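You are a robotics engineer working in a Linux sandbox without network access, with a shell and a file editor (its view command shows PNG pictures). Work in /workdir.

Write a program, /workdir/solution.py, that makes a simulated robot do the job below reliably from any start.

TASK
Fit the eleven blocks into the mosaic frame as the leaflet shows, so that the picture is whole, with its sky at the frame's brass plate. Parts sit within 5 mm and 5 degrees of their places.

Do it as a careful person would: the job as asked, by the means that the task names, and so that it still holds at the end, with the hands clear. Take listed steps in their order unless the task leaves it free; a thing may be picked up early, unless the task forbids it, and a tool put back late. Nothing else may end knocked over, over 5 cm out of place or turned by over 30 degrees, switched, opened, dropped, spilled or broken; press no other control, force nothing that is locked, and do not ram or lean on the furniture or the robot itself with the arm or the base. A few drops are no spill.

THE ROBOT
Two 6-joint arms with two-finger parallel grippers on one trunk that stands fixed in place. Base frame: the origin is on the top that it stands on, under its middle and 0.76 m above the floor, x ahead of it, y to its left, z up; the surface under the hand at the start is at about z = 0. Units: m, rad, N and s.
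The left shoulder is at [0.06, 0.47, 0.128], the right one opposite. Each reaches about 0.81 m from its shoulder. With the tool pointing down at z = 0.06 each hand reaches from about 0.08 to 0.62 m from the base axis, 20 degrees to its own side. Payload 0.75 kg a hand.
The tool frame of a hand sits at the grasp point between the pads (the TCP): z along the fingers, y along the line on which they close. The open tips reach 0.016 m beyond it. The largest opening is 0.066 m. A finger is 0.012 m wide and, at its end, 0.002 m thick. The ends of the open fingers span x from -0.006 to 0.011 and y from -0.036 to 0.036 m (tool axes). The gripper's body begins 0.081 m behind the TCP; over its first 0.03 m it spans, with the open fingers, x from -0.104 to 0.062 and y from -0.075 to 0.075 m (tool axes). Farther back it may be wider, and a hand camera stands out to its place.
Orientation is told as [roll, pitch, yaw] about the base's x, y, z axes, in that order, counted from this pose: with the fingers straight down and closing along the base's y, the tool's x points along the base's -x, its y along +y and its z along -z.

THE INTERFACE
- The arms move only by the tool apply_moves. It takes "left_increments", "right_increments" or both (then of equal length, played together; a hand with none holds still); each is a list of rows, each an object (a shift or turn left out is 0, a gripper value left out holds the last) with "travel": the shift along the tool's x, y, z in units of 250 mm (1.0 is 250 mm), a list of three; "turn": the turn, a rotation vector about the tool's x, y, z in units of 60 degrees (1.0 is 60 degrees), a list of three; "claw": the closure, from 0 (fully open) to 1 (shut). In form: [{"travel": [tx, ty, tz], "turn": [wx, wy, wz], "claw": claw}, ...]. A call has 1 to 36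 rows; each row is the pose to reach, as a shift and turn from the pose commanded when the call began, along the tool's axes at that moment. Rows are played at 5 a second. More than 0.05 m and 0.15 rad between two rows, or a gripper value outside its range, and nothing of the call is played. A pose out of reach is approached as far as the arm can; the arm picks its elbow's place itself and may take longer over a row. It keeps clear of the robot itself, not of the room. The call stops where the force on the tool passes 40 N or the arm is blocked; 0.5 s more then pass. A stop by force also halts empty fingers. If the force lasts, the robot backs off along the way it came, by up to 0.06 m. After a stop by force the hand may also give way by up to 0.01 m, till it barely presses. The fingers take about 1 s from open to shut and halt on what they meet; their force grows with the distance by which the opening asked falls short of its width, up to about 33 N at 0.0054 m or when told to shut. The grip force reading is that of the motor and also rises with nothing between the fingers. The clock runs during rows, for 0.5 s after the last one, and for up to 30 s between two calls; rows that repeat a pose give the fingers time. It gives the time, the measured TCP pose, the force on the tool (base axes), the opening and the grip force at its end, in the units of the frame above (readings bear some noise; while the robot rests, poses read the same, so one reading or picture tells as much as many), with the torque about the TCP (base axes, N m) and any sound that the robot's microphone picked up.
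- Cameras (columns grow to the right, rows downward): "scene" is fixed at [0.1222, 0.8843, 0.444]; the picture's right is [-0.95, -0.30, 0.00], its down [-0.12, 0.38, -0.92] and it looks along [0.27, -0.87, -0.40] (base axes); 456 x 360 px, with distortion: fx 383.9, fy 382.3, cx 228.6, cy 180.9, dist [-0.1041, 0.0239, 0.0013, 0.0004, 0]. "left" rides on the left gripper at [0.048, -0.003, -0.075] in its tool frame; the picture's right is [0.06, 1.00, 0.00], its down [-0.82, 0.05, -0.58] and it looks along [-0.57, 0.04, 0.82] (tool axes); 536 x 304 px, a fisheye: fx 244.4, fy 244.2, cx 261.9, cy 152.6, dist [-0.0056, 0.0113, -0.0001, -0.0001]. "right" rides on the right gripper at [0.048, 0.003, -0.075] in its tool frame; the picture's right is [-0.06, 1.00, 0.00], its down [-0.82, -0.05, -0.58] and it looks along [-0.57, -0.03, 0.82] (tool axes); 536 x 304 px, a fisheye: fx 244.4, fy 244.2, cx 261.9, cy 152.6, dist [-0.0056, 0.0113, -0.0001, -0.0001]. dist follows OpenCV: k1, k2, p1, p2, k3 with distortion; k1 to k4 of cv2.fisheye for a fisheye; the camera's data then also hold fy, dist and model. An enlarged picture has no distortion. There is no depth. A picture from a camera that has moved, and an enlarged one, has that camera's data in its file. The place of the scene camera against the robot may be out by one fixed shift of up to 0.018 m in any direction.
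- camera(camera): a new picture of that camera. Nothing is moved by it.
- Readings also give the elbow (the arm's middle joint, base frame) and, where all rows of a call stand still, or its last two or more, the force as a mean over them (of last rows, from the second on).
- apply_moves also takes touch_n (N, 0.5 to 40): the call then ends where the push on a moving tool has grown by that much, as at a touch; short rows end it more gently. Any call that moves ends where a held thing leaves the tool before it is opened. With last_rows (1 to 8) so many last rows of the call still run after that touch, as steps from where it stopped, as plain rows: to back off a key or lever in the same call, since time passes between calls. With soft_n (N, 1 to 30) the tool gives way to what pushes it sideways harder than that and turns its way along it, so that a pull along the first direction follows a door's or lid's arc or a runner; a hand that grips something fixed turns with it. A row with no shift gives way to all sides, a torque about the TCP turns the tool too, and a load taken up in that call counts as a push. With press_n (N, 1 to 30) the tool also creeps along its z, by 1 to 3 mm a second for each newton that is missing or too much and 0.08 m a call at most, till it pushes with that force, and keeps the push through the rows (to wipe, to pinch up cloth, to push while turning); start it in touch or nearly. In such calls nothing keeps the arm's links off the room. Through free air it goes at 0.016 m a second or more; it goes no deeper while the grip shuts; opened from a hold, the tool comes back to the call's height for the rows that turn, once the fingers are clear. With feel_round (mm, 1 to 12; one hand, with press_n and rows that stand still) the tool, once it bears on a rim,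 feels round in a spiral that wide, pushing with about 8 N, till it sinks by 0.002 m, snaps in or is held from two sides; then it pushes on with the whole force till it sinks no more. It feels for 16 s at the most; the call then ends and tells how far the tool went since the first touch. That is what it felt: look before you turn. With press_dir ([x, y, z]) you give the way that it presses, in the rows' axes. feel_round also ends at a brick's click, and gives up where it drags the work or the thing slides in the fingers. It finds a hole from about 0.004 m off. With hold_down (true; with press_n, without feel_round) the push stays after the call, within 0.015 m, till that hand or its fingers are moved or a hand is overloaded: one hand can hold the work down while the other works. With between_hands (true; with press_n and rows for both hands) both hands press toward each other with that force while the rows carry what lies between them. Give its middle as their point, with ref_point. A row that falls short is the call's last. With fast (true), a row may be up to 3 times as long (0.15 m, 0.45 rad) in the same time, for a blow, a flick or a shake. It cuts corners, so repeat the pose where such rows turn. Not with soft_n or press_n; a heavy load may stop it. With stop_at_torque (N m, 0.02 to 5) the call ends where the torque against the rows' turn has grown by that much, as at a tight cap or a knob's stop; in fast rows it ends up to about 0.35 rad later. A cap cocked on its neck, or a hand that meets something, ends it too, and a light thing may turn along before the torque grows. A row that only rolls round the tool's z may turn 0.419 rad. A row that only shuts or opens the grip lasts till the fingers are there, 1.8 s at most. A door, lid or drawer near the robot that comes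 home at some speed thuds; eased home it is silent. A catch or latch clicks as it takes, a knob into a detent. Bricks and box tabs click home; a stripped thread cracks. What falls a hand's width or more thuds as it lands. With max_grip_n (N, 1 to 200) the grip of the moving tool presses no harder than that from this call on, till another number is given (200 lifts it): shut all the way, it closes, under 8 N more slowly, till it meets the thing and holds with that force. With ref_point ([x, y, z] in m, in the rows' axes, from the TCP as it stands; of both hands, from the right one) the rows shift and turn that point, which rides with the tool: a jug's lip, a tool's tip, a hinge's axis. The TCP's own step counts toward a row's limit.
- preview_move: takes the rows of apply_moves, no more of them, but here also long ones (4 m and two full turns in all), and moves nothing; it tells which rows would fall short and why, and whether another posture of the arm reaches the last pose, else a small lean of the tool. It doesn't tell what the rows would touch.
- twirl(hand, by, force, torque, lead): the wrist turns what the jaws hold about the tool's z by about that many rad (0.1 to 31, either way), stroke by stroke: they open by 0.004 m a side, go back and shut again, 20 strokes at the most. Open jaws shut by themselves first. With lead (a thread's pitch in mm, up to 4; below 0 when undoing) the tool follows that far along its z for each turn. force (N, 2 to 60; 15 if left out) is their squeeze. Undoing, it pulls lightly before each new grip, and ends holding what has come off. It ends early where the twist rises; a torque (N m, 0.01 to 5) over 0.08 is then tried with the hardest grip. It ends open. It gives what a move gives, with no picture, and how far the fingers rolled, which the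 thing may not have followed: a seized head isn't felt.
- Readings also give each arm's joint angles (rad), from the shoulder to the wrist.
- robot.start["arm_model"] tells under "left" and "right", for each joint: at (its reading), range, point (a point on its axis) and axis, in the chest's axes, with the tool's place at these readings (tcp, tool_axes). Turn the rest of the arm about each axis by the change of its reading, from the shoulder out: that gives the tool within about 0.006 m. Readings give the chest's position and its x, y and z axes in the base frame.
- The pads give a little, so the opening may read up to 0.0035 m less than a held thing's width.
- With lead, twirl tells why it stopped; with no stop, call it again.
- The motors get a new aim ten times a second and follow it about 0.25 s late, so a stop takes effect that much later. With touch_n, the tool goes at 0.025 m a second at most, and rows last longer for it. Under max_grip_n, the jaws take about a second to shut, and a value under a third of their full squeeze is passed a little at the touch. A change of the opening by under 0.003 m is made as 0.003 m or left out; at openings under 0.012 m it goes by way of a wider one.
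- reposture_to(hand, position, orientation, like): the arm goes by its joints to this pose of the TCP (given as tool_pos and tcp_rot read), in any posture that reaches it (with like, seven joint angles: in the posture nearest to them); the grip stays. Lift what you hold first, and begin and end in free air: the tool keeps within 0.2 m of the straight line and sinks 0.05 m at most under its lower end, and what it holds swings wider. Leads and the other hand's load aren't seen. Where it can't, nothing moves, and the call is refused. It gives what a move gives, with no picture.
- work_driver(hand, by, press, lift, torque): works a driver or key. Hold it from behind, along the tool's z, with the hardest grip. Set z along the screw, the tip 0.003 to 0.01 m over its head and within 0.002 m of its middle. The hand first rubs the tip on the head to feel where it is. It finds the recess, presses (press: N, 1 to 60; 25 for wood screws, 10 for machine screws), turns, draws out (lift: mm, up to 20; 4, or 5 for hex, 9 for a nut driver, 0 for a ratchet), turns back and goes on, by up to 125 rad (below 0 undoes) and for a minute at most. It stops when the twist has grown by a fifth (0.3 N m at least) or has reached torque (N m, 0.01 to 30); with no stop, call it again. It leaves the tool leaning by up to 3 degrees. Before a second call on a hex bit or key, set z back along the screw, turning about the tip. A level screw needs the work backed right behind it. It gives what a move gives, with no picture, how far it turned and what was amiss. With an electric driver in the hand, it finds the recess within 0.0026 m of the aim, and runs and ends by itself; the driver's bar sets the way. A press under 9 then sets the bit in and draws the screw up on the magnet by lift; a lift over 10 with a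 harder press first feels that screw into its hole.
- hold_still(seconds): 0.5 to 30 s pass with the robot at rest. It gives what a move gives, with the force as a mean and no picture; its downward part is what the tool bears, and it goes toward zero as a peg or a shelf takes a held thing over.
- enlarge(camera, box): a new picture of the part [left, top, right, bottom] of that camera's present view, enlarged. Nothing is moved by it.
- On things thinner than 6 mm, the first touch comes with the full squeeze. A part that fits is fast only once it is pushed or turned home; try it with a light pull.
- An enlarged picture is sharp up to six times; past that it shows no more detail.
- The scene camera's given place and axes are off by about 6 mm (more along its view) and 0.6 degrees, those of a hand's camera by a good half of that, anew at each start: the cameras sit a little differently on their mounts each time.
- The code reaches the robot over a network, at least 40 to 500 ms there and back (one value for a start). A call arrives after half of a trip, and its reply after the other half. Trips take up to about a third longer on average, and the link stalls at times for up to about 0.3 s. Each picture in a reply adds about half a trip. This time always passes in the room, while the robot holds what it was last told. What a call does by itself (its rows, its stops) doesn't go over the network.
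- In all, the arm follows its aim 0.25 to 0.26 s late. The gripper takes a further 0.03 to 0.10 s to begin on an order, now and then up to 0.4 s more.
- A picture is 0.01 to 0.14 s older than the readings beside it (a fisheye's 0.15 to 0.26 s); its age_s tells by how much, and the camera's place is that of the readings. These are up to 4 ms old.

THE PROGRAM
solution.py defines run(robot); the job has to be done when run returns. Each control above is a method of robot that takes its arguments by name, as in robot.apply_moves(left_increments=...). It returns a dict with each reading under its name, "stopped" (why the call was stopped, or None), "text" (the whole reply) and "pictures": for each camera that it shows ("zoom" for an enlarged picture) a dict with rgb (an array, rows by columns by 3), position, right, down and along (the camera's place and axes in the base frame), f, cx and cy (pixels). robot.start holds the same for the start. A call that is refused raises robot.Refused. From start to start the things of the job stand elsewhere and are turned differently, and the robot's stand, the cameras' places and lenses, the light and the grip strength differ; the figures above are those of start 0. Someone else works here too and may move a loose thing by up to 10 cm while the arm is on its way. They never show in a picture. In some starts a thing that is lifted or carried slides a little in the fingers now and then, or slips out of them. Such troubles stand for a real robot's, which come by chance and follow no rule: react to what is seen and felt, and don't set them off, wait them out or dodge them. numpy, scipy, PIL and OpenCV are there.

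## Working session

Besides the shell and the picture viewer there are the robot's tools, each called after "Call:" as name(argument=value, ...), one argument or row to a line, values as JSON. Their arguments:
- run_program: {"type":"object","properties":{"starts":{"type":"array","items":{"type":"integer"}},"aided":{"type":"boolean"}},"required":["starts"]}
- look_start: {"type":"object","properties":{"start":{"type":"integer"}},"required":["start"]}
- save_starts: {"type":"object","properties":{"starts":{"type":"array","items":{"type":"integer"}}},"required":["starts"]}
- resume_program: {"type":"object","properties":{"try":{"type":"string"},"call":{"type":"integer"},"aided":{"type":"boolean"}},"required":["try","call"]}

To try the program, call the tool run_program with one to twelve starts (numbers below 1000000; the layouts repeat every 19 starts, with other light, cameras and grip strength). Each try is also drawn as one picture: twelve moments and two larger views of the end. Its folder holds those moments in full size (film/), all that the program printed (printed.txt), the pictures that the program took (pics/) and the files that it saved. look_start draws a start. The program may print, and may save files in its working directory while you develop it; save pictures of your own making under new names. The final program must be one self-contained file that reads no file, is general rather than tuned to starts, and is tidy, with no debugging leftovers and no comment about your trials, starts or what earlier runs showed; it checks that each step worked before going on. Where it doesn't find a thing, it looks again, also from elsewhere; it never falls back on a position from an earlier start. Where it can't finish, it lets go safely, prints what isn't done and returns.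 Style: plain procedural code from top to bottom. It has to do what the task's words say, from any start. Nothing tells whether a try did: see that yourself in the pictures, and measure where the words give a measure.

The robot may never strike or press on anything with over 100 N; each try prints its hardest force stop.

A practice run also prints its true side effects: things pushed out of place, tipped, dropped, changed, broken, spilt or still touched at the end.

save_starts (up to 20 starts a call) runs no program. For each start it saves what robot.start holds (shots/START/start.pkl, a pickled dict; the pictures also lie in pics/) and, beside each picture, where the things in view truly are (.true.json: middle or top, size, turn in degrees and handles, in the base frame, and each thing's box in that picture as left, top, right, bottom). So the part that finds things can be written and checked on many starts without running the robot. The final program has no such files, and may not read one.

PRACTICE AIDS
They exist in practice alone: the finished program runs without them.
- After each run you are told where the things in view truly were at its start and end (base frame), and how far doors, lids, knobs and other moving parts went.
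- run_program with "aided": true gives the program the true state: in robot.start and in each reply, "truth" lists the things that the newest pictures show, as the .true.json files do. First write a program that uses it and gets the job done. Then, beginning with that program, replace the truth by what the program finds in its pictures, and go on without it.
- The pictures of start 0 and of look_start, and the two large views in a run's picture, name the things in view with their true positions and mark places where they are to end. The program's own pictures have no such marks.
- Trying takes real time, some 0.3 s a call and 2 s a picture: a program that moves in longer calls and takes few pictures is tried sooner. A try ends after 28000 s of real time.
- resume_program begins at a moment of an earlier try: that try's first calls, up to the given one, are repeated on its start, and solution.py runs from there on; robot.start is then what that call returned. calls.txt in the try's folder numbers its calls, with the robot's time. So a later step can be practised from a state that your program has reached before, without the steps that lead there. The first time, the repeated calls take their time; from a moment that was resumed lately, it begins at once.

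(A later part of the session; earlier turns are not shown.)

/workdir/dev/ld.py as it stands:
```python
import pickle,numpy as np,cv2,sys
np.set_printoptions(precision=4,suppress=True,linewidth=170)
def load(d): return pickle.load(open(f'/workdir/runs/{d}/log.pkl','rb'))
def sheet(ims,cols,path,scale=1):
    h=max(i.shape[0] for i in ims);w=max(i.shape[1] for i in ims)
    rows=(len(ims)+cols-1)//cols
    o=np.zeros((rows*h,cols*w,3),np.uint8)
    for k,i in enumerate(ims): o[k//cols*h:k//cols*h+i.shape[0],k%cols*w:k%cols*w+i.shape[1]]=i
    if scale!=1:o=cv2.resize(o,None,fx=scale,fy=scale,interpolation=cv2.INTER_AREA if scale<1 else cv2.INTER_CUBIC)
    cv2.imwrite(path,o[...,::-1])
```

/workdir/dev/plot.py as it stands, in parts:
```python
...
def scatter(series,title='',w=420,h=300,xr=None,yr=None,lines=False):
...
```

```bash
cd /workdir/dev && cat plot.py; cat > r2.py <<'E'
from lib import *
from plot import scatter
R=[]
for n,r in enumerate(('016_start0','016_start2','016_start8')):
    M=[e for e in load(r) if e['tag']=='move']
    for a,b in zip(M,M[1:]):
        if a['hand']==b['hand'] and np.abs(b['command']-a['joints']).max()<.03 and np.abs(b['command']-a['command']).max()>1e-6 and abs(a['width']-b['width'])<.001:
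            R.append((n*2+(a['hand']=='left'),a['joints'],a['command'],b['joints'],b['command'],b['way']))
pickle.dump(R,open('r2.pkl','wb'));print(len(R))
E
python r2.py
```

```text
import numpy as np,cv2
COL=[(220,0,0),(0,130,0),(0,0,230),(200,130,0),(160,0,160),(0,160,160),(90,90,90),(0,0,0)]
def scatter(series,title='',w=420,h=300,xr=None,yr=None,lines=False):
    im=np.full((h,w,3),255,np.uint8)
    X=np.concatenate([np.asarray(s[0],float) for s in series]);Y=np.concatenate([np.asarray(s[1],float) for s in series])
    xr=xr or (X.min(),X.max()+1e-9);yr=yr or (Y.min(),Y.max()+1e-9)
    def P(x,y):return int(35+(x-xr[0])/(xr[1]-xr[0])*(w-45)),int(h-20-(y-yr[0])/(yr[1]-yr[0])*(h-40))
    def ticks(r):
        s=10**np.floor(np.log10((r[1]-r[0])/4));s*=[k for k in (1,2,5,10) if (r[1]-r[0])/(s*k)<10][0]
        return np.arange(np.ceil(r[0]/s),np.floor(r[1]/s)+1)*s
    for x in ticks(xr):cv2.line(im,P(x,yr[0]),P(x,yr[1]),(150,)*3 if x==0 else (225,)*3);cv2.putText(im,'%g'%round(x,6),(P(x,0)[0]-10,h-5),0,.35,(0,0,0))
    for y in ticks(yr):cv2.line(im,P(xr[0],y),P(xr[1],y),(150,)*3 if y==0 else (225,)*3);cv2.putText(im,'%g'%round(y,6),(2,P(0,y)[1]+4),0,.35,(0,0,0))
    for s,c in zip(series,COL*5):
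        pts=[P(x,y) for x,y in zip(*s)]
        for p in pts:cv2.circle(im,p,2,c,-1)
        if lines:cv2.polylines(im,[np.int32(pts)],False,c)
    cv2.putText(im,title,(40,14),0,.45,(0,0,0));return im
785
```

```bash
cd /workdir/dev && cat > r3.py <<'E'
from lib import *
from plot import scatter
R=pickle.load(open('r2.pkl','rb'))
g,q0,c0,q1,c1,w=[np.array([r[i] for r in R]) for i in range(6)]
ims=[]
for j,n in enumerate('waist shoulder elbow forearm wrist roll'.split()):
    ims.append(scatter([((c1-q0)[g==k,j]*1e3,(q1-q0)[g==k,j]*1e3) for k in range(6)],n+' moved vs cmd-q',560,420,(-30,30),(-25,25)))
sheet(ims,3,'../v/a.png')
E
python r3.py
```

```text
(no output)
```

View /workdir/v/a.png

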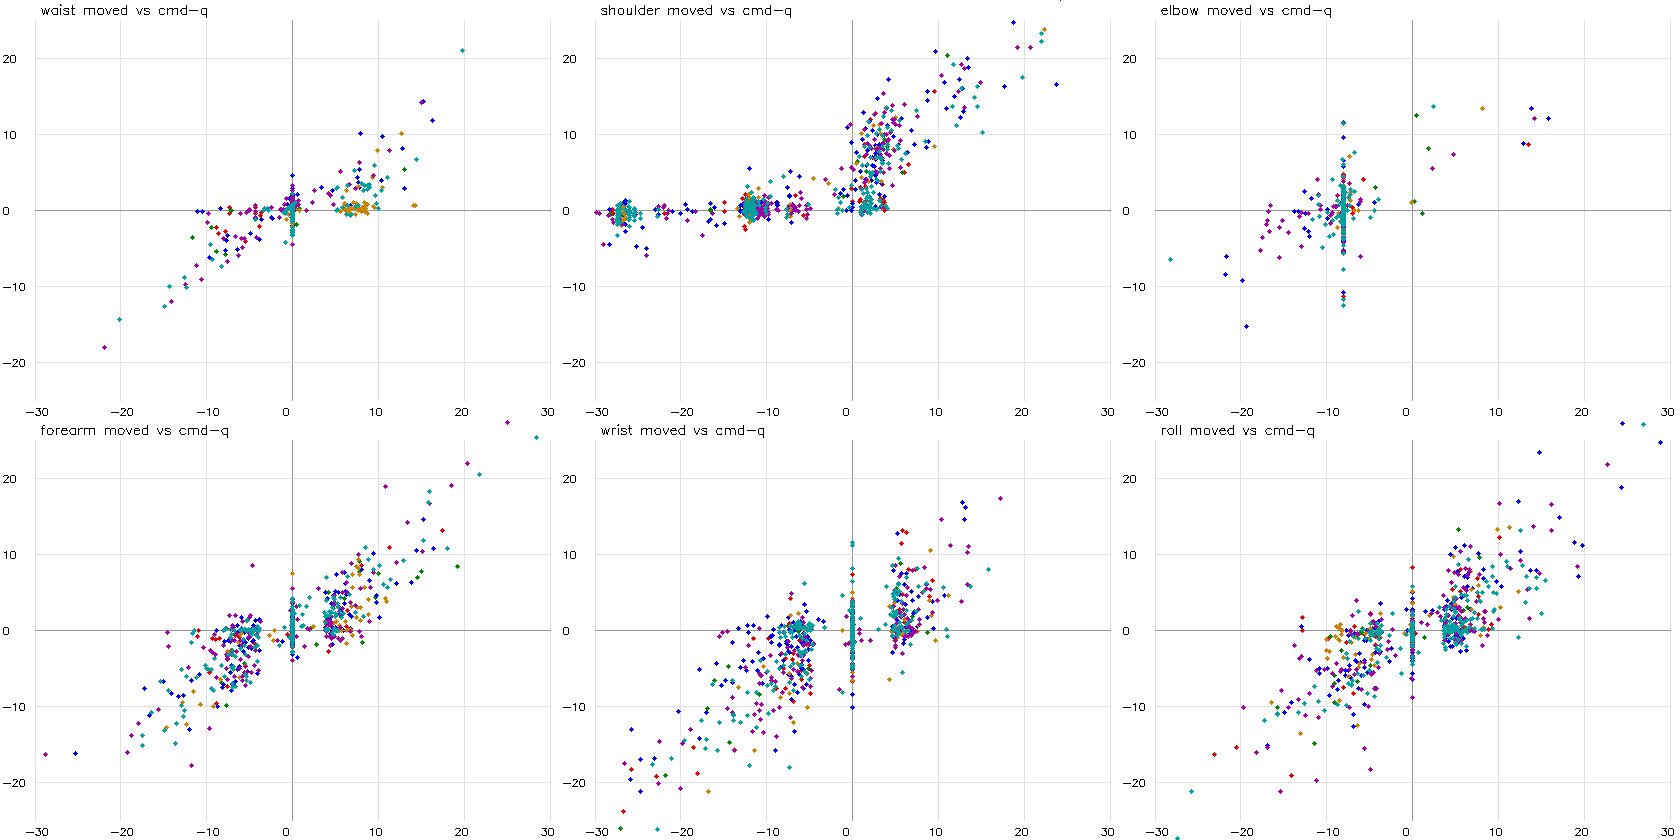

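```bash
cd /workdir/dev && cat > r4.py <<'E'
from lib import *
R=pickle.load(open('r2.pkl','rb'))
g,q0,c0,q1,c1,w=[np.array([r[i] for r in R]) for i in range(6)]
cont=np.r_[False,(np.abs(q0[1:]-q1[:-1]).max(1)<1e-9)]
mv=(q1-q0)*1e3;dc=(c1-c0)*1e3;e=(c1-q0)*1e3
pm=np.roll(mv,1,0);pe=np.roll(e,1,0)
for j,n in enumerate('waist shoulder elbow forearm wrist roll'.split()):
    s=cont
    X=np.c_[np.ones(len(R)),e[:,j],np.sign(w[:,j]),(q0-c0)[:,j]*1e3,pm[:,j],np.roll(np.sign(w[:,j]),1),dc[:,[k for k in range(6) if k!=j]]][s];y=mv[s,j]
    for cols in ([0,1,2],[0,1,2,3,4,5],list(range(11))):
        b=np.linalg.lstsq(X[:,cols],y,rcond=None)[0];print(n,'sd %.2f'%np.std(y-X[:,cols]@b),b.round(2))
res=[]
for j in range(6):
    X=np.c_[np.ones(len(R)),e[:,j],np.sign(w[:,j])];res.append(mv[:,j]-X@np.linalg.lstsq(X,mv[:,j],rcond=None)[0])
print(np.corrcoef(res).round(2))
E
python r4.py; grep -n "" ../runs/016_start8/calls.txt | sed -n '105,112p' | cut -c1-400
```

```text
waist sd 1.20 [-0.11  0.77 -3.66]
waist sd 1.12 [-0.06  0.77 -2.58  0.22  0.05 -0.2 ]
waist sd 1.08 [-0.07  0.84 -2.42  0.38  0.03  0.26 -0.   -0.04  0.05 -0.02 -0.02]
shoulder sd 2.86 [ 7.24  0.42 -2.42]
shoulder sd 2.48 [ 3.46  0.48 -1.74  0.28  0.11  0.79]
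shoulder sd 2.33 [ 3.04  0.48 -1.77  0.31  0.1   1.04 -0.02  0.08  0.03 -0.11  0.03]
elbow sd 1.99 [3.39 0.44 1.71]
elbow sd 1.98 [ 3.55  0.45  2.07 -0.01  0.09 -0.14]
elbow sd 1.97 [ 3.12  0.46  2.44  0.04  0.08 -0.04 -0.04  0.02 -0.    0.03  0.02]
forearm sd 2.34 [ 0.25  0.9  -3.23]
forearm sd 2.30 [ 0.22  0.89 -2.93  0.12 -0.03  0.06]
forearm sd 2.29 [ 0.19  0.88 -2.9   0.11 -0.02  0.   -0.04  0.01 -0.02  0.01  0.01]
wrist sd 3.21 [ 0.04  0.81 -2.77]
wrist sd 3.14 [ 0.    0.81 -2.19  0.2   0.01  0.23]
wrist sd 3.07 [ 0.15  0.79 -2.03  0.24 -0.    0.4   0.05 -0.07  0.02  0.   -0.01]
roll sd 2.98 [-0.26  0.77 -2.15]
roll sd 2.92 [-0.21  0.76 -2.06  0.1  -0.09  0.08]
roll sd 2.90 [-0.19  0.81 -2.1   0.15 -0.09  0.13  0.11 -0.   -0.04  0.09 -0.01]
[[ 1.   -0.04 -0.01 -0.2   0.05  0.39]
 [-0.04  1.   -0.14 -0.02  0.13 -0.04]
 [-0.01 -0.14  1.    0.05 -0.61 -0.01]
 [-0.2  -0.02  0.05  1.    0.01 -0.56]
 [ 0.05  0.13 -0.61  0.01  1.    0.01]
 [ 0.39 -0.04 -0.01 -0.56  0.01  1.  ]]
105:105 175.2 s apply_moves
106:106 176.3 s apply_moves
107:107 177.4 s apply_moves
108:108 178.5 s apply_moves
109:109 178.7 s enlarge
110:110 180.6 s apply_moves
111:111 180.8 s enlarge
112:112 182.4 s apply_moves
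```

```bash
cd /workdir && awk '($1>=553 && $1<=647)' runs/016_start8/printed.txt | sed 's/\[np.float64(\([0-9.]*\))\]/\1/' | grep -v frame | cut -c1-150 | awk 'NR<=28 || (NR>=62 && NR<=105)'
```

```text
553 717s       inch [-0.7 -0.1 2.0 -20.5 -14.9 -3.5] step [0.0 -4.4 -0.0 -3.0 1.9 3.4] [-2.7, 6.1, 1.0]
554 718s       inch [0.4 0.6 1.7 -19.4 -19.9 -3.5] step [0.0 -30.3 47.8 2.8 -43.4 3.1] [2.3, -4.4, -3.7]
555 719s       inch [-0.6 -1.0 3.2 -3.6 -5.9 2.1] step [0.0 -6.4 0.0 -3.8 0.0 -1.7] [8.2, -16.1, -0.7]
557 720s    load N 0.85 width 0.0262 slid [-0.0 -0.0 0.0 0.5 -0.9 0.0] off [-1.9 -2.5 2.1] yaw -0.1 tilt 0.5/1
557 720s    NOW [1.7 -3.1 23.3 -1.3 -8.5 33.6] off [-2.1 -2.6 2.3] yaw -0.1 tilt 0.5/1
557 720s   entry [1.7 -3.1 35.0] room [0.6]
557 720s       inch [0.2 -0.4 -0.1 3.0 -3.8 1.4] step [0.0 -0.0 0.0 0.0 -2.1 -1.1] [7.8, -14.7, -2.0]
558 722s       inch [-0.9 1.5 -0.1 15.5 1.2 1.1] step [0.0 -0.0 -0.0 0.0 7.6 -2.3] [5.8, -11.9, 0.5]
559 723s       inch [-0.0 0.5 -0.1 10.7 -1.8 1.0] step [0.0 0.0 0.0 0.0 2.3 0.0] [5.6, -11.3, -0.4]
560 724s       inch [-0.2 0.9 -4.0 17.3 1.4 1.0] step [0.0 8.2 0.0 0.0 0.0 0.0] [5.4, -11.5, 0.0]
561 725s       inch [-0.2 0.4 -0.0 13.3 -0.5 1.1] step [0.0 0.0 0.0 0.0 1.8 0.0] [-4.1, 8.6, 2.8]
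562 726s       inch [-0.1 0.6 -0.0 11.3 -1.6 2.0] step [0.0 -0.0 -0.0 0.0 2.7 -1.2] [4.2, -10.8, 7.0]
563 728s       inch [0.1 -0.4 -0.0 7.2 -2.7 -0.0] step [0.0 0.0 0.0 0.0 -1.8 0.0] [-2.8, 5.7, -0.2]
564 729s       inch [-0.2 0.2 -3.9 13.6 0.5 -0.1] step [0.0 7.2 0.0 0.0 0.0 0.0] [-2.3, 4.9, 1.3]
565 730s       inch [0.1 0.6 -0.0 11.6 -2.5 2.0] step [0.0 0.0 0.0 1.7 2.4 -2.4] [-3.6, 9.3, 5.7]
566 731s       inch [0.2 -0.7 -0.0 5.2 -2.7 1.9] step [0.0 0.0 -0.0 0.0 -3.0 -2.5] [-4.7, 9.0, -0.6]
567 732s       inch [0.5 0.4 -0.0 9.1 -2.6 -3.0] step [0.0 -0.0 0.0 2.5 0.0 2.5] [0.5, -1.7, 1.4]
568 733s       inch [0.2 0.3 -0.0 7.0 0.3 1.0] step [0.0 -0.0 0.0 1.6 0.0 -1.4] [-2.1, 4.9, 0.7]
570 734s    load N 0.83 width 0.0262 slid [0.0 0.0 0.0 0.8 -0.9 -0.1] off [-1.2 -2.1 2.2] yaw -0.0 tilt 0.6/1
570 734s    NOW [2.4 -2.8 21.1 2.7 -8.7 34.6] off [-0.9 -2.3 2.1] yaw -0.0 tilt 0.5/1
570 734s SETBACK the notched block caught on a neighbour
572 736s    load N 0.82 width 0.0262 slid [0.0 -0.0 0.0 1.1 0.6 0.6] off [-1.0 -2.1 1.9] yaw 0.2 tilt 0.3/1
574 738s    load N 0.84 width 0.0262 slid [0.0 0.0 -0.0 -0.7 -0.1 -0.5] off [-1.7 -2.8 2.1] yaw -0.1 tilt 0.2/1
574 738s    NOW [0.7 -2.3 36.7 0.1 16.3 5.6] off [-2.3 -3.8 2.7] yaw 0.3 tilt 0.9/1
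574 738s   entry [1.7 -2.0 35.8] room [0.6]
574 738s       inch [0.6 -1.6 -11.8 -24.6 -4.3 30.2] step [0.0 -10.5 57.5 1.3 -71.1 -30.3] [0.0, -1.9, 2.6]
575 740s       inch [0.1 -1.7 0.8 -7.8 6.7 -2.4] step [0.0 0.0 0.0 -2.9 -6.9 3.0] [7.7, -16.3, -0.7]
576 741s       inch [0.7 -0.6 0.9 -2.7 6.8 -2.3] step [0.0 -0.0 -0.0 1.2 -3.3 2.3] [3.2, -6.2, -0.6]
604 770s       inch [0.7 1.2 -0.1 -10.1 -1.9 -1.4] step [0.0 0.0 0.0 4.6 3.3 0.0] [1.5, -3.0, -2.3]
605 771s       inch [0.2 0.9 -0.1 -11.5 -0.1 -2.5] step [0.0 0.0 0.0 2.3 3.1 2.2] [1.6, -3.6, -0.7]
606 772s       inch [0.3 0.8 -0.1 -11.7 -0.1 -2.4] step [0.0 -0.0 0.0 2.5 2.5 2.2] [4.2, -10.7, -0.8]
607 773s       inch [0.3 0.7 -0.1 -11.7 -0.1 -2.4] step [0.0 0.0 0.0 2.3 2.1 2.2] [4.5, -9.9, 0.1]
608 774s       inch [0.3 0.6 -0.1 -11.9 -0.2 -2.4] step [0.0 0.0 0.0 2.1 1.6 2.2] [4.2, -9.3, -0.8]
609 776s       inch [0.4 0.6 -0.1 -12.0 -0.3 -2.4] step [0.0 0.0 0.0 2.5 0.0 2.1] [3.6, -8.9, -0.3]
610 777s       inch [0.1 0.6 -4.0 -5.6 2.8 -2.4] step [0.0 7.2 0.0 0.0 0.0 3.9] [-0.5, 1.6, -2.7]
611 778s       inch [0.3 -0.6 -0.0 -12.1 0.7 1.7] step [0.0 0.0 -0.0 0.0 -3.0 -1.1] [-5.7, 11.9, 2.4]
612 779s       inch [0.4 0.2 -0.0 -10.5 0.5 1.7] step [0.0 -0.0 -0.0 2.0 0.0 -1.9] [1.3, -1.0, 2.6]
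614 780s    load N 0.83 width 0.0262 slid [0.0 0.0 0.0 0.0 -0.1 -0.2] off [-0.9 -1.9 1.0] yaw 0.3 tilt 0.6/1
614 780s    NOW [2.8 -3.9 21.3 4.8 7.6 40.5] off [-0.9 -1.9 1.3] yaw 0.3 tilt 0.5/1
614 780s SETBACK the notched block caught on a neighbour
616 782s    load N 0.83 width 0.0262 slid [0.0 -0.0 -0.0 1.2 0.5 0.7] off [-1.5 -2.6 1.5] yaw 0.3 tilt 1.0/1
618 784s    load N 0.83 width 0.0262 slid [0.0 0.0 -0.0 -0.8 -0.3 -0.4] off [-1.0 -2.0 2.1] yaw 0.1 tilt 0.2/1
618 784s    NOW [0.0 0.1 34.1 0.5 3.4 2.6] off [-0.9 -2.0 2.1] yaw 0.2 tilt 0.2/1
618 784s   entry [1.7 -2.8 35.1] room [0.6]
618 784s       inch [-2.2 -2.6 -9.2 -11.7 -3.6 32.4] step [0.0 16.8 -0.0 -11.1 -12.8 -31.5] [7.7, -16.4, -1.2]
619 786s       inch [-0.6 -0.2 1.6 -10.5 -14.2 -1.3] step [0.0 -2.9 0.0 -2.4 0.0 0.0] [-1.8, 4.5, 2.0]
620 787s       inch [0.6 0.5 1.5 -9.4 -19.2 -1.4] step [0.0 -2.7 0.0 3.5 0.0 0.0] [5.4, -10.1, -3.2]
621 788s       inch [0.1 0.4 1.4 -9.5 -17.2 -1.4] step [0.0 -2.9 0.0 1.5 1.9 0.0] [3.7, -8.8, -2.6]
623 789s    load N 0.84 width 0.0262 slid [-0.0 0.0 0.0 0.7 -0.1 -0.2] off [-0.7 -2.0 1.8] yaw 0.1 tilt 0.6/1
623 789s    NOW [3.0 -1.7 23.4 -12.7 -1.8 35.0] off [-0.6 -2.0 1.4] yaw 0.0 tilt 0.7/1
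623 789s   entry [1.7 -2.7 34.1] room [0.5]
623 789s       inch [-0.3 0.4 -0.1 -3.6 -15.4 -0.8] step [0.0 0.0 0.0 0.0 2.0 0.0] [5.2, -9.6, -2.8]
624 791s       inch [-0.7 -0.7 -0.1 -7.3 -15.0 -1.0] step [0.0 -0.0 -0.0 -4.2 -1.8 1.4] [2.0, -3.6, -1.4]
625 792s       inch [0.3 0.6 -0.1 -2.6 -18.1 -1.0] step [0.0 0.0 -0.0 2.3 1.6 0.0] [4.0, -6.8, -0.6]
626 793s       inch [-0.2 0.4 -4.0 0.6 -14.1 -1.1] step [-5.6 6.9 0.0 13.1 0.0 -6.2] [-0.1, -1.2, -2.7]
627 794s       inch [0.5 -0.8 -0.0 -15.9 -3.2 -1.0] step [0.0 0.0 0.0 0.0 -4.2 1.6] [-3.1, 8.0, 1.5]
628 795s       inch [0.4 -0.7 -0.0 -15.9 -3.2 -1.0] step [0.0 -0.0 0.0 0.0 -3.6 1.4] [-3.5, 8.1, -0.9]
629 796s       inch [0.4 -0.6 -0.0 -15.9 -3.2 -1.0] step [0.0 -0.0 -0.0 0.0 -3.3 1.6] [-3.8, 7.1, -0.8]
630 798s       inch [0.3 -0.5 -0.0 -15.9 -3.2 -1.0] step [0.0 -0.0 0.0 0.0 -2.7 1.4] [-2.4, 7.7, -0.2]
631 799s       inch [0.3 -0.4 -0.0 -15.9 -3.2 -1.0] step [0.0 0.0 0.0 0.0 -2.3 1.6] [-2.8, 6.3, -0.9]
632 800s       inch [0.3 -0.4 -0.0 -15.9 -3.2 -1.0] step [0.0 0.0 0.0 0.0 -2.3 1.6] [-2.8, 6.4, -0.6]
633 801s       inch [0.3 -0.3 -0.0 -14.8 -3.2 -1.0] step [0.0 -0.0 0.0 0.0 -1.8 1.9] [-2.9, 5.6, -0.3]
634 802s       inch [0.0 0.6 -3.9 -8.0 0.0 -1.0] step [0.0 6.7 0.0 0.0 0.0 2.3] [0.8, -1.6, 1.3]
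636 803s    load N 0.82 width 0.0262 slid [0.0 -0.0 -0.0 0.3 0.0 0.6] off [-1.4 -2.1 1.8] yaw 0.8 tilt 1.6/1
636 803s    NOW [0.8 -3.6 14.8 -7.0 26.2 30.8] off [-1.5 -2.0 1.7] yaw 0.8 tilt 1.6/1
636 803s   rise [10.0]
636 803s       inch [1.7 -2.1 -0.1 -34.0 -11.4 3.3] step [0.0 -0.0 0.0 3.0 -12.1 -3.6] [-6.1, 12.2, -1.7]
637 805s       inch [-0.3 0.8 -4.0 -16.9 -1.8 -2.8] step [0.0 -17.6 44.7 0.0 -43.3 2.6] [0.8, 0.1, 0.3]
639 806s    load N 0.82 width 0.0262 slid [0.0 0.0 -0.0 -1.7 -0.5 0.0] off [-0.7 -2.3 1.2] yaw 0.2 tilt 0.7/1
639 806s    NOW [2.1 -2.8 8.5 0.5 12.1 38.3] off [-0.8 -2.3 1.5] yaw 0.2 tilt 0.7/1
639 806s       inch [2.7 4.7 1.5 -12.2 0.5 -38.3] step [7.1 -3.0 0.0 0.0 14.3 45.4] [9.1, -17.1, -1.2]
640 808s       inch [2.6 3.4 -0.8 -12.7 -1.5 0.7] step [7.0 -0.0 0.0 0.0 8.1 6.2] [4.6, -12.4, -3.5]
```

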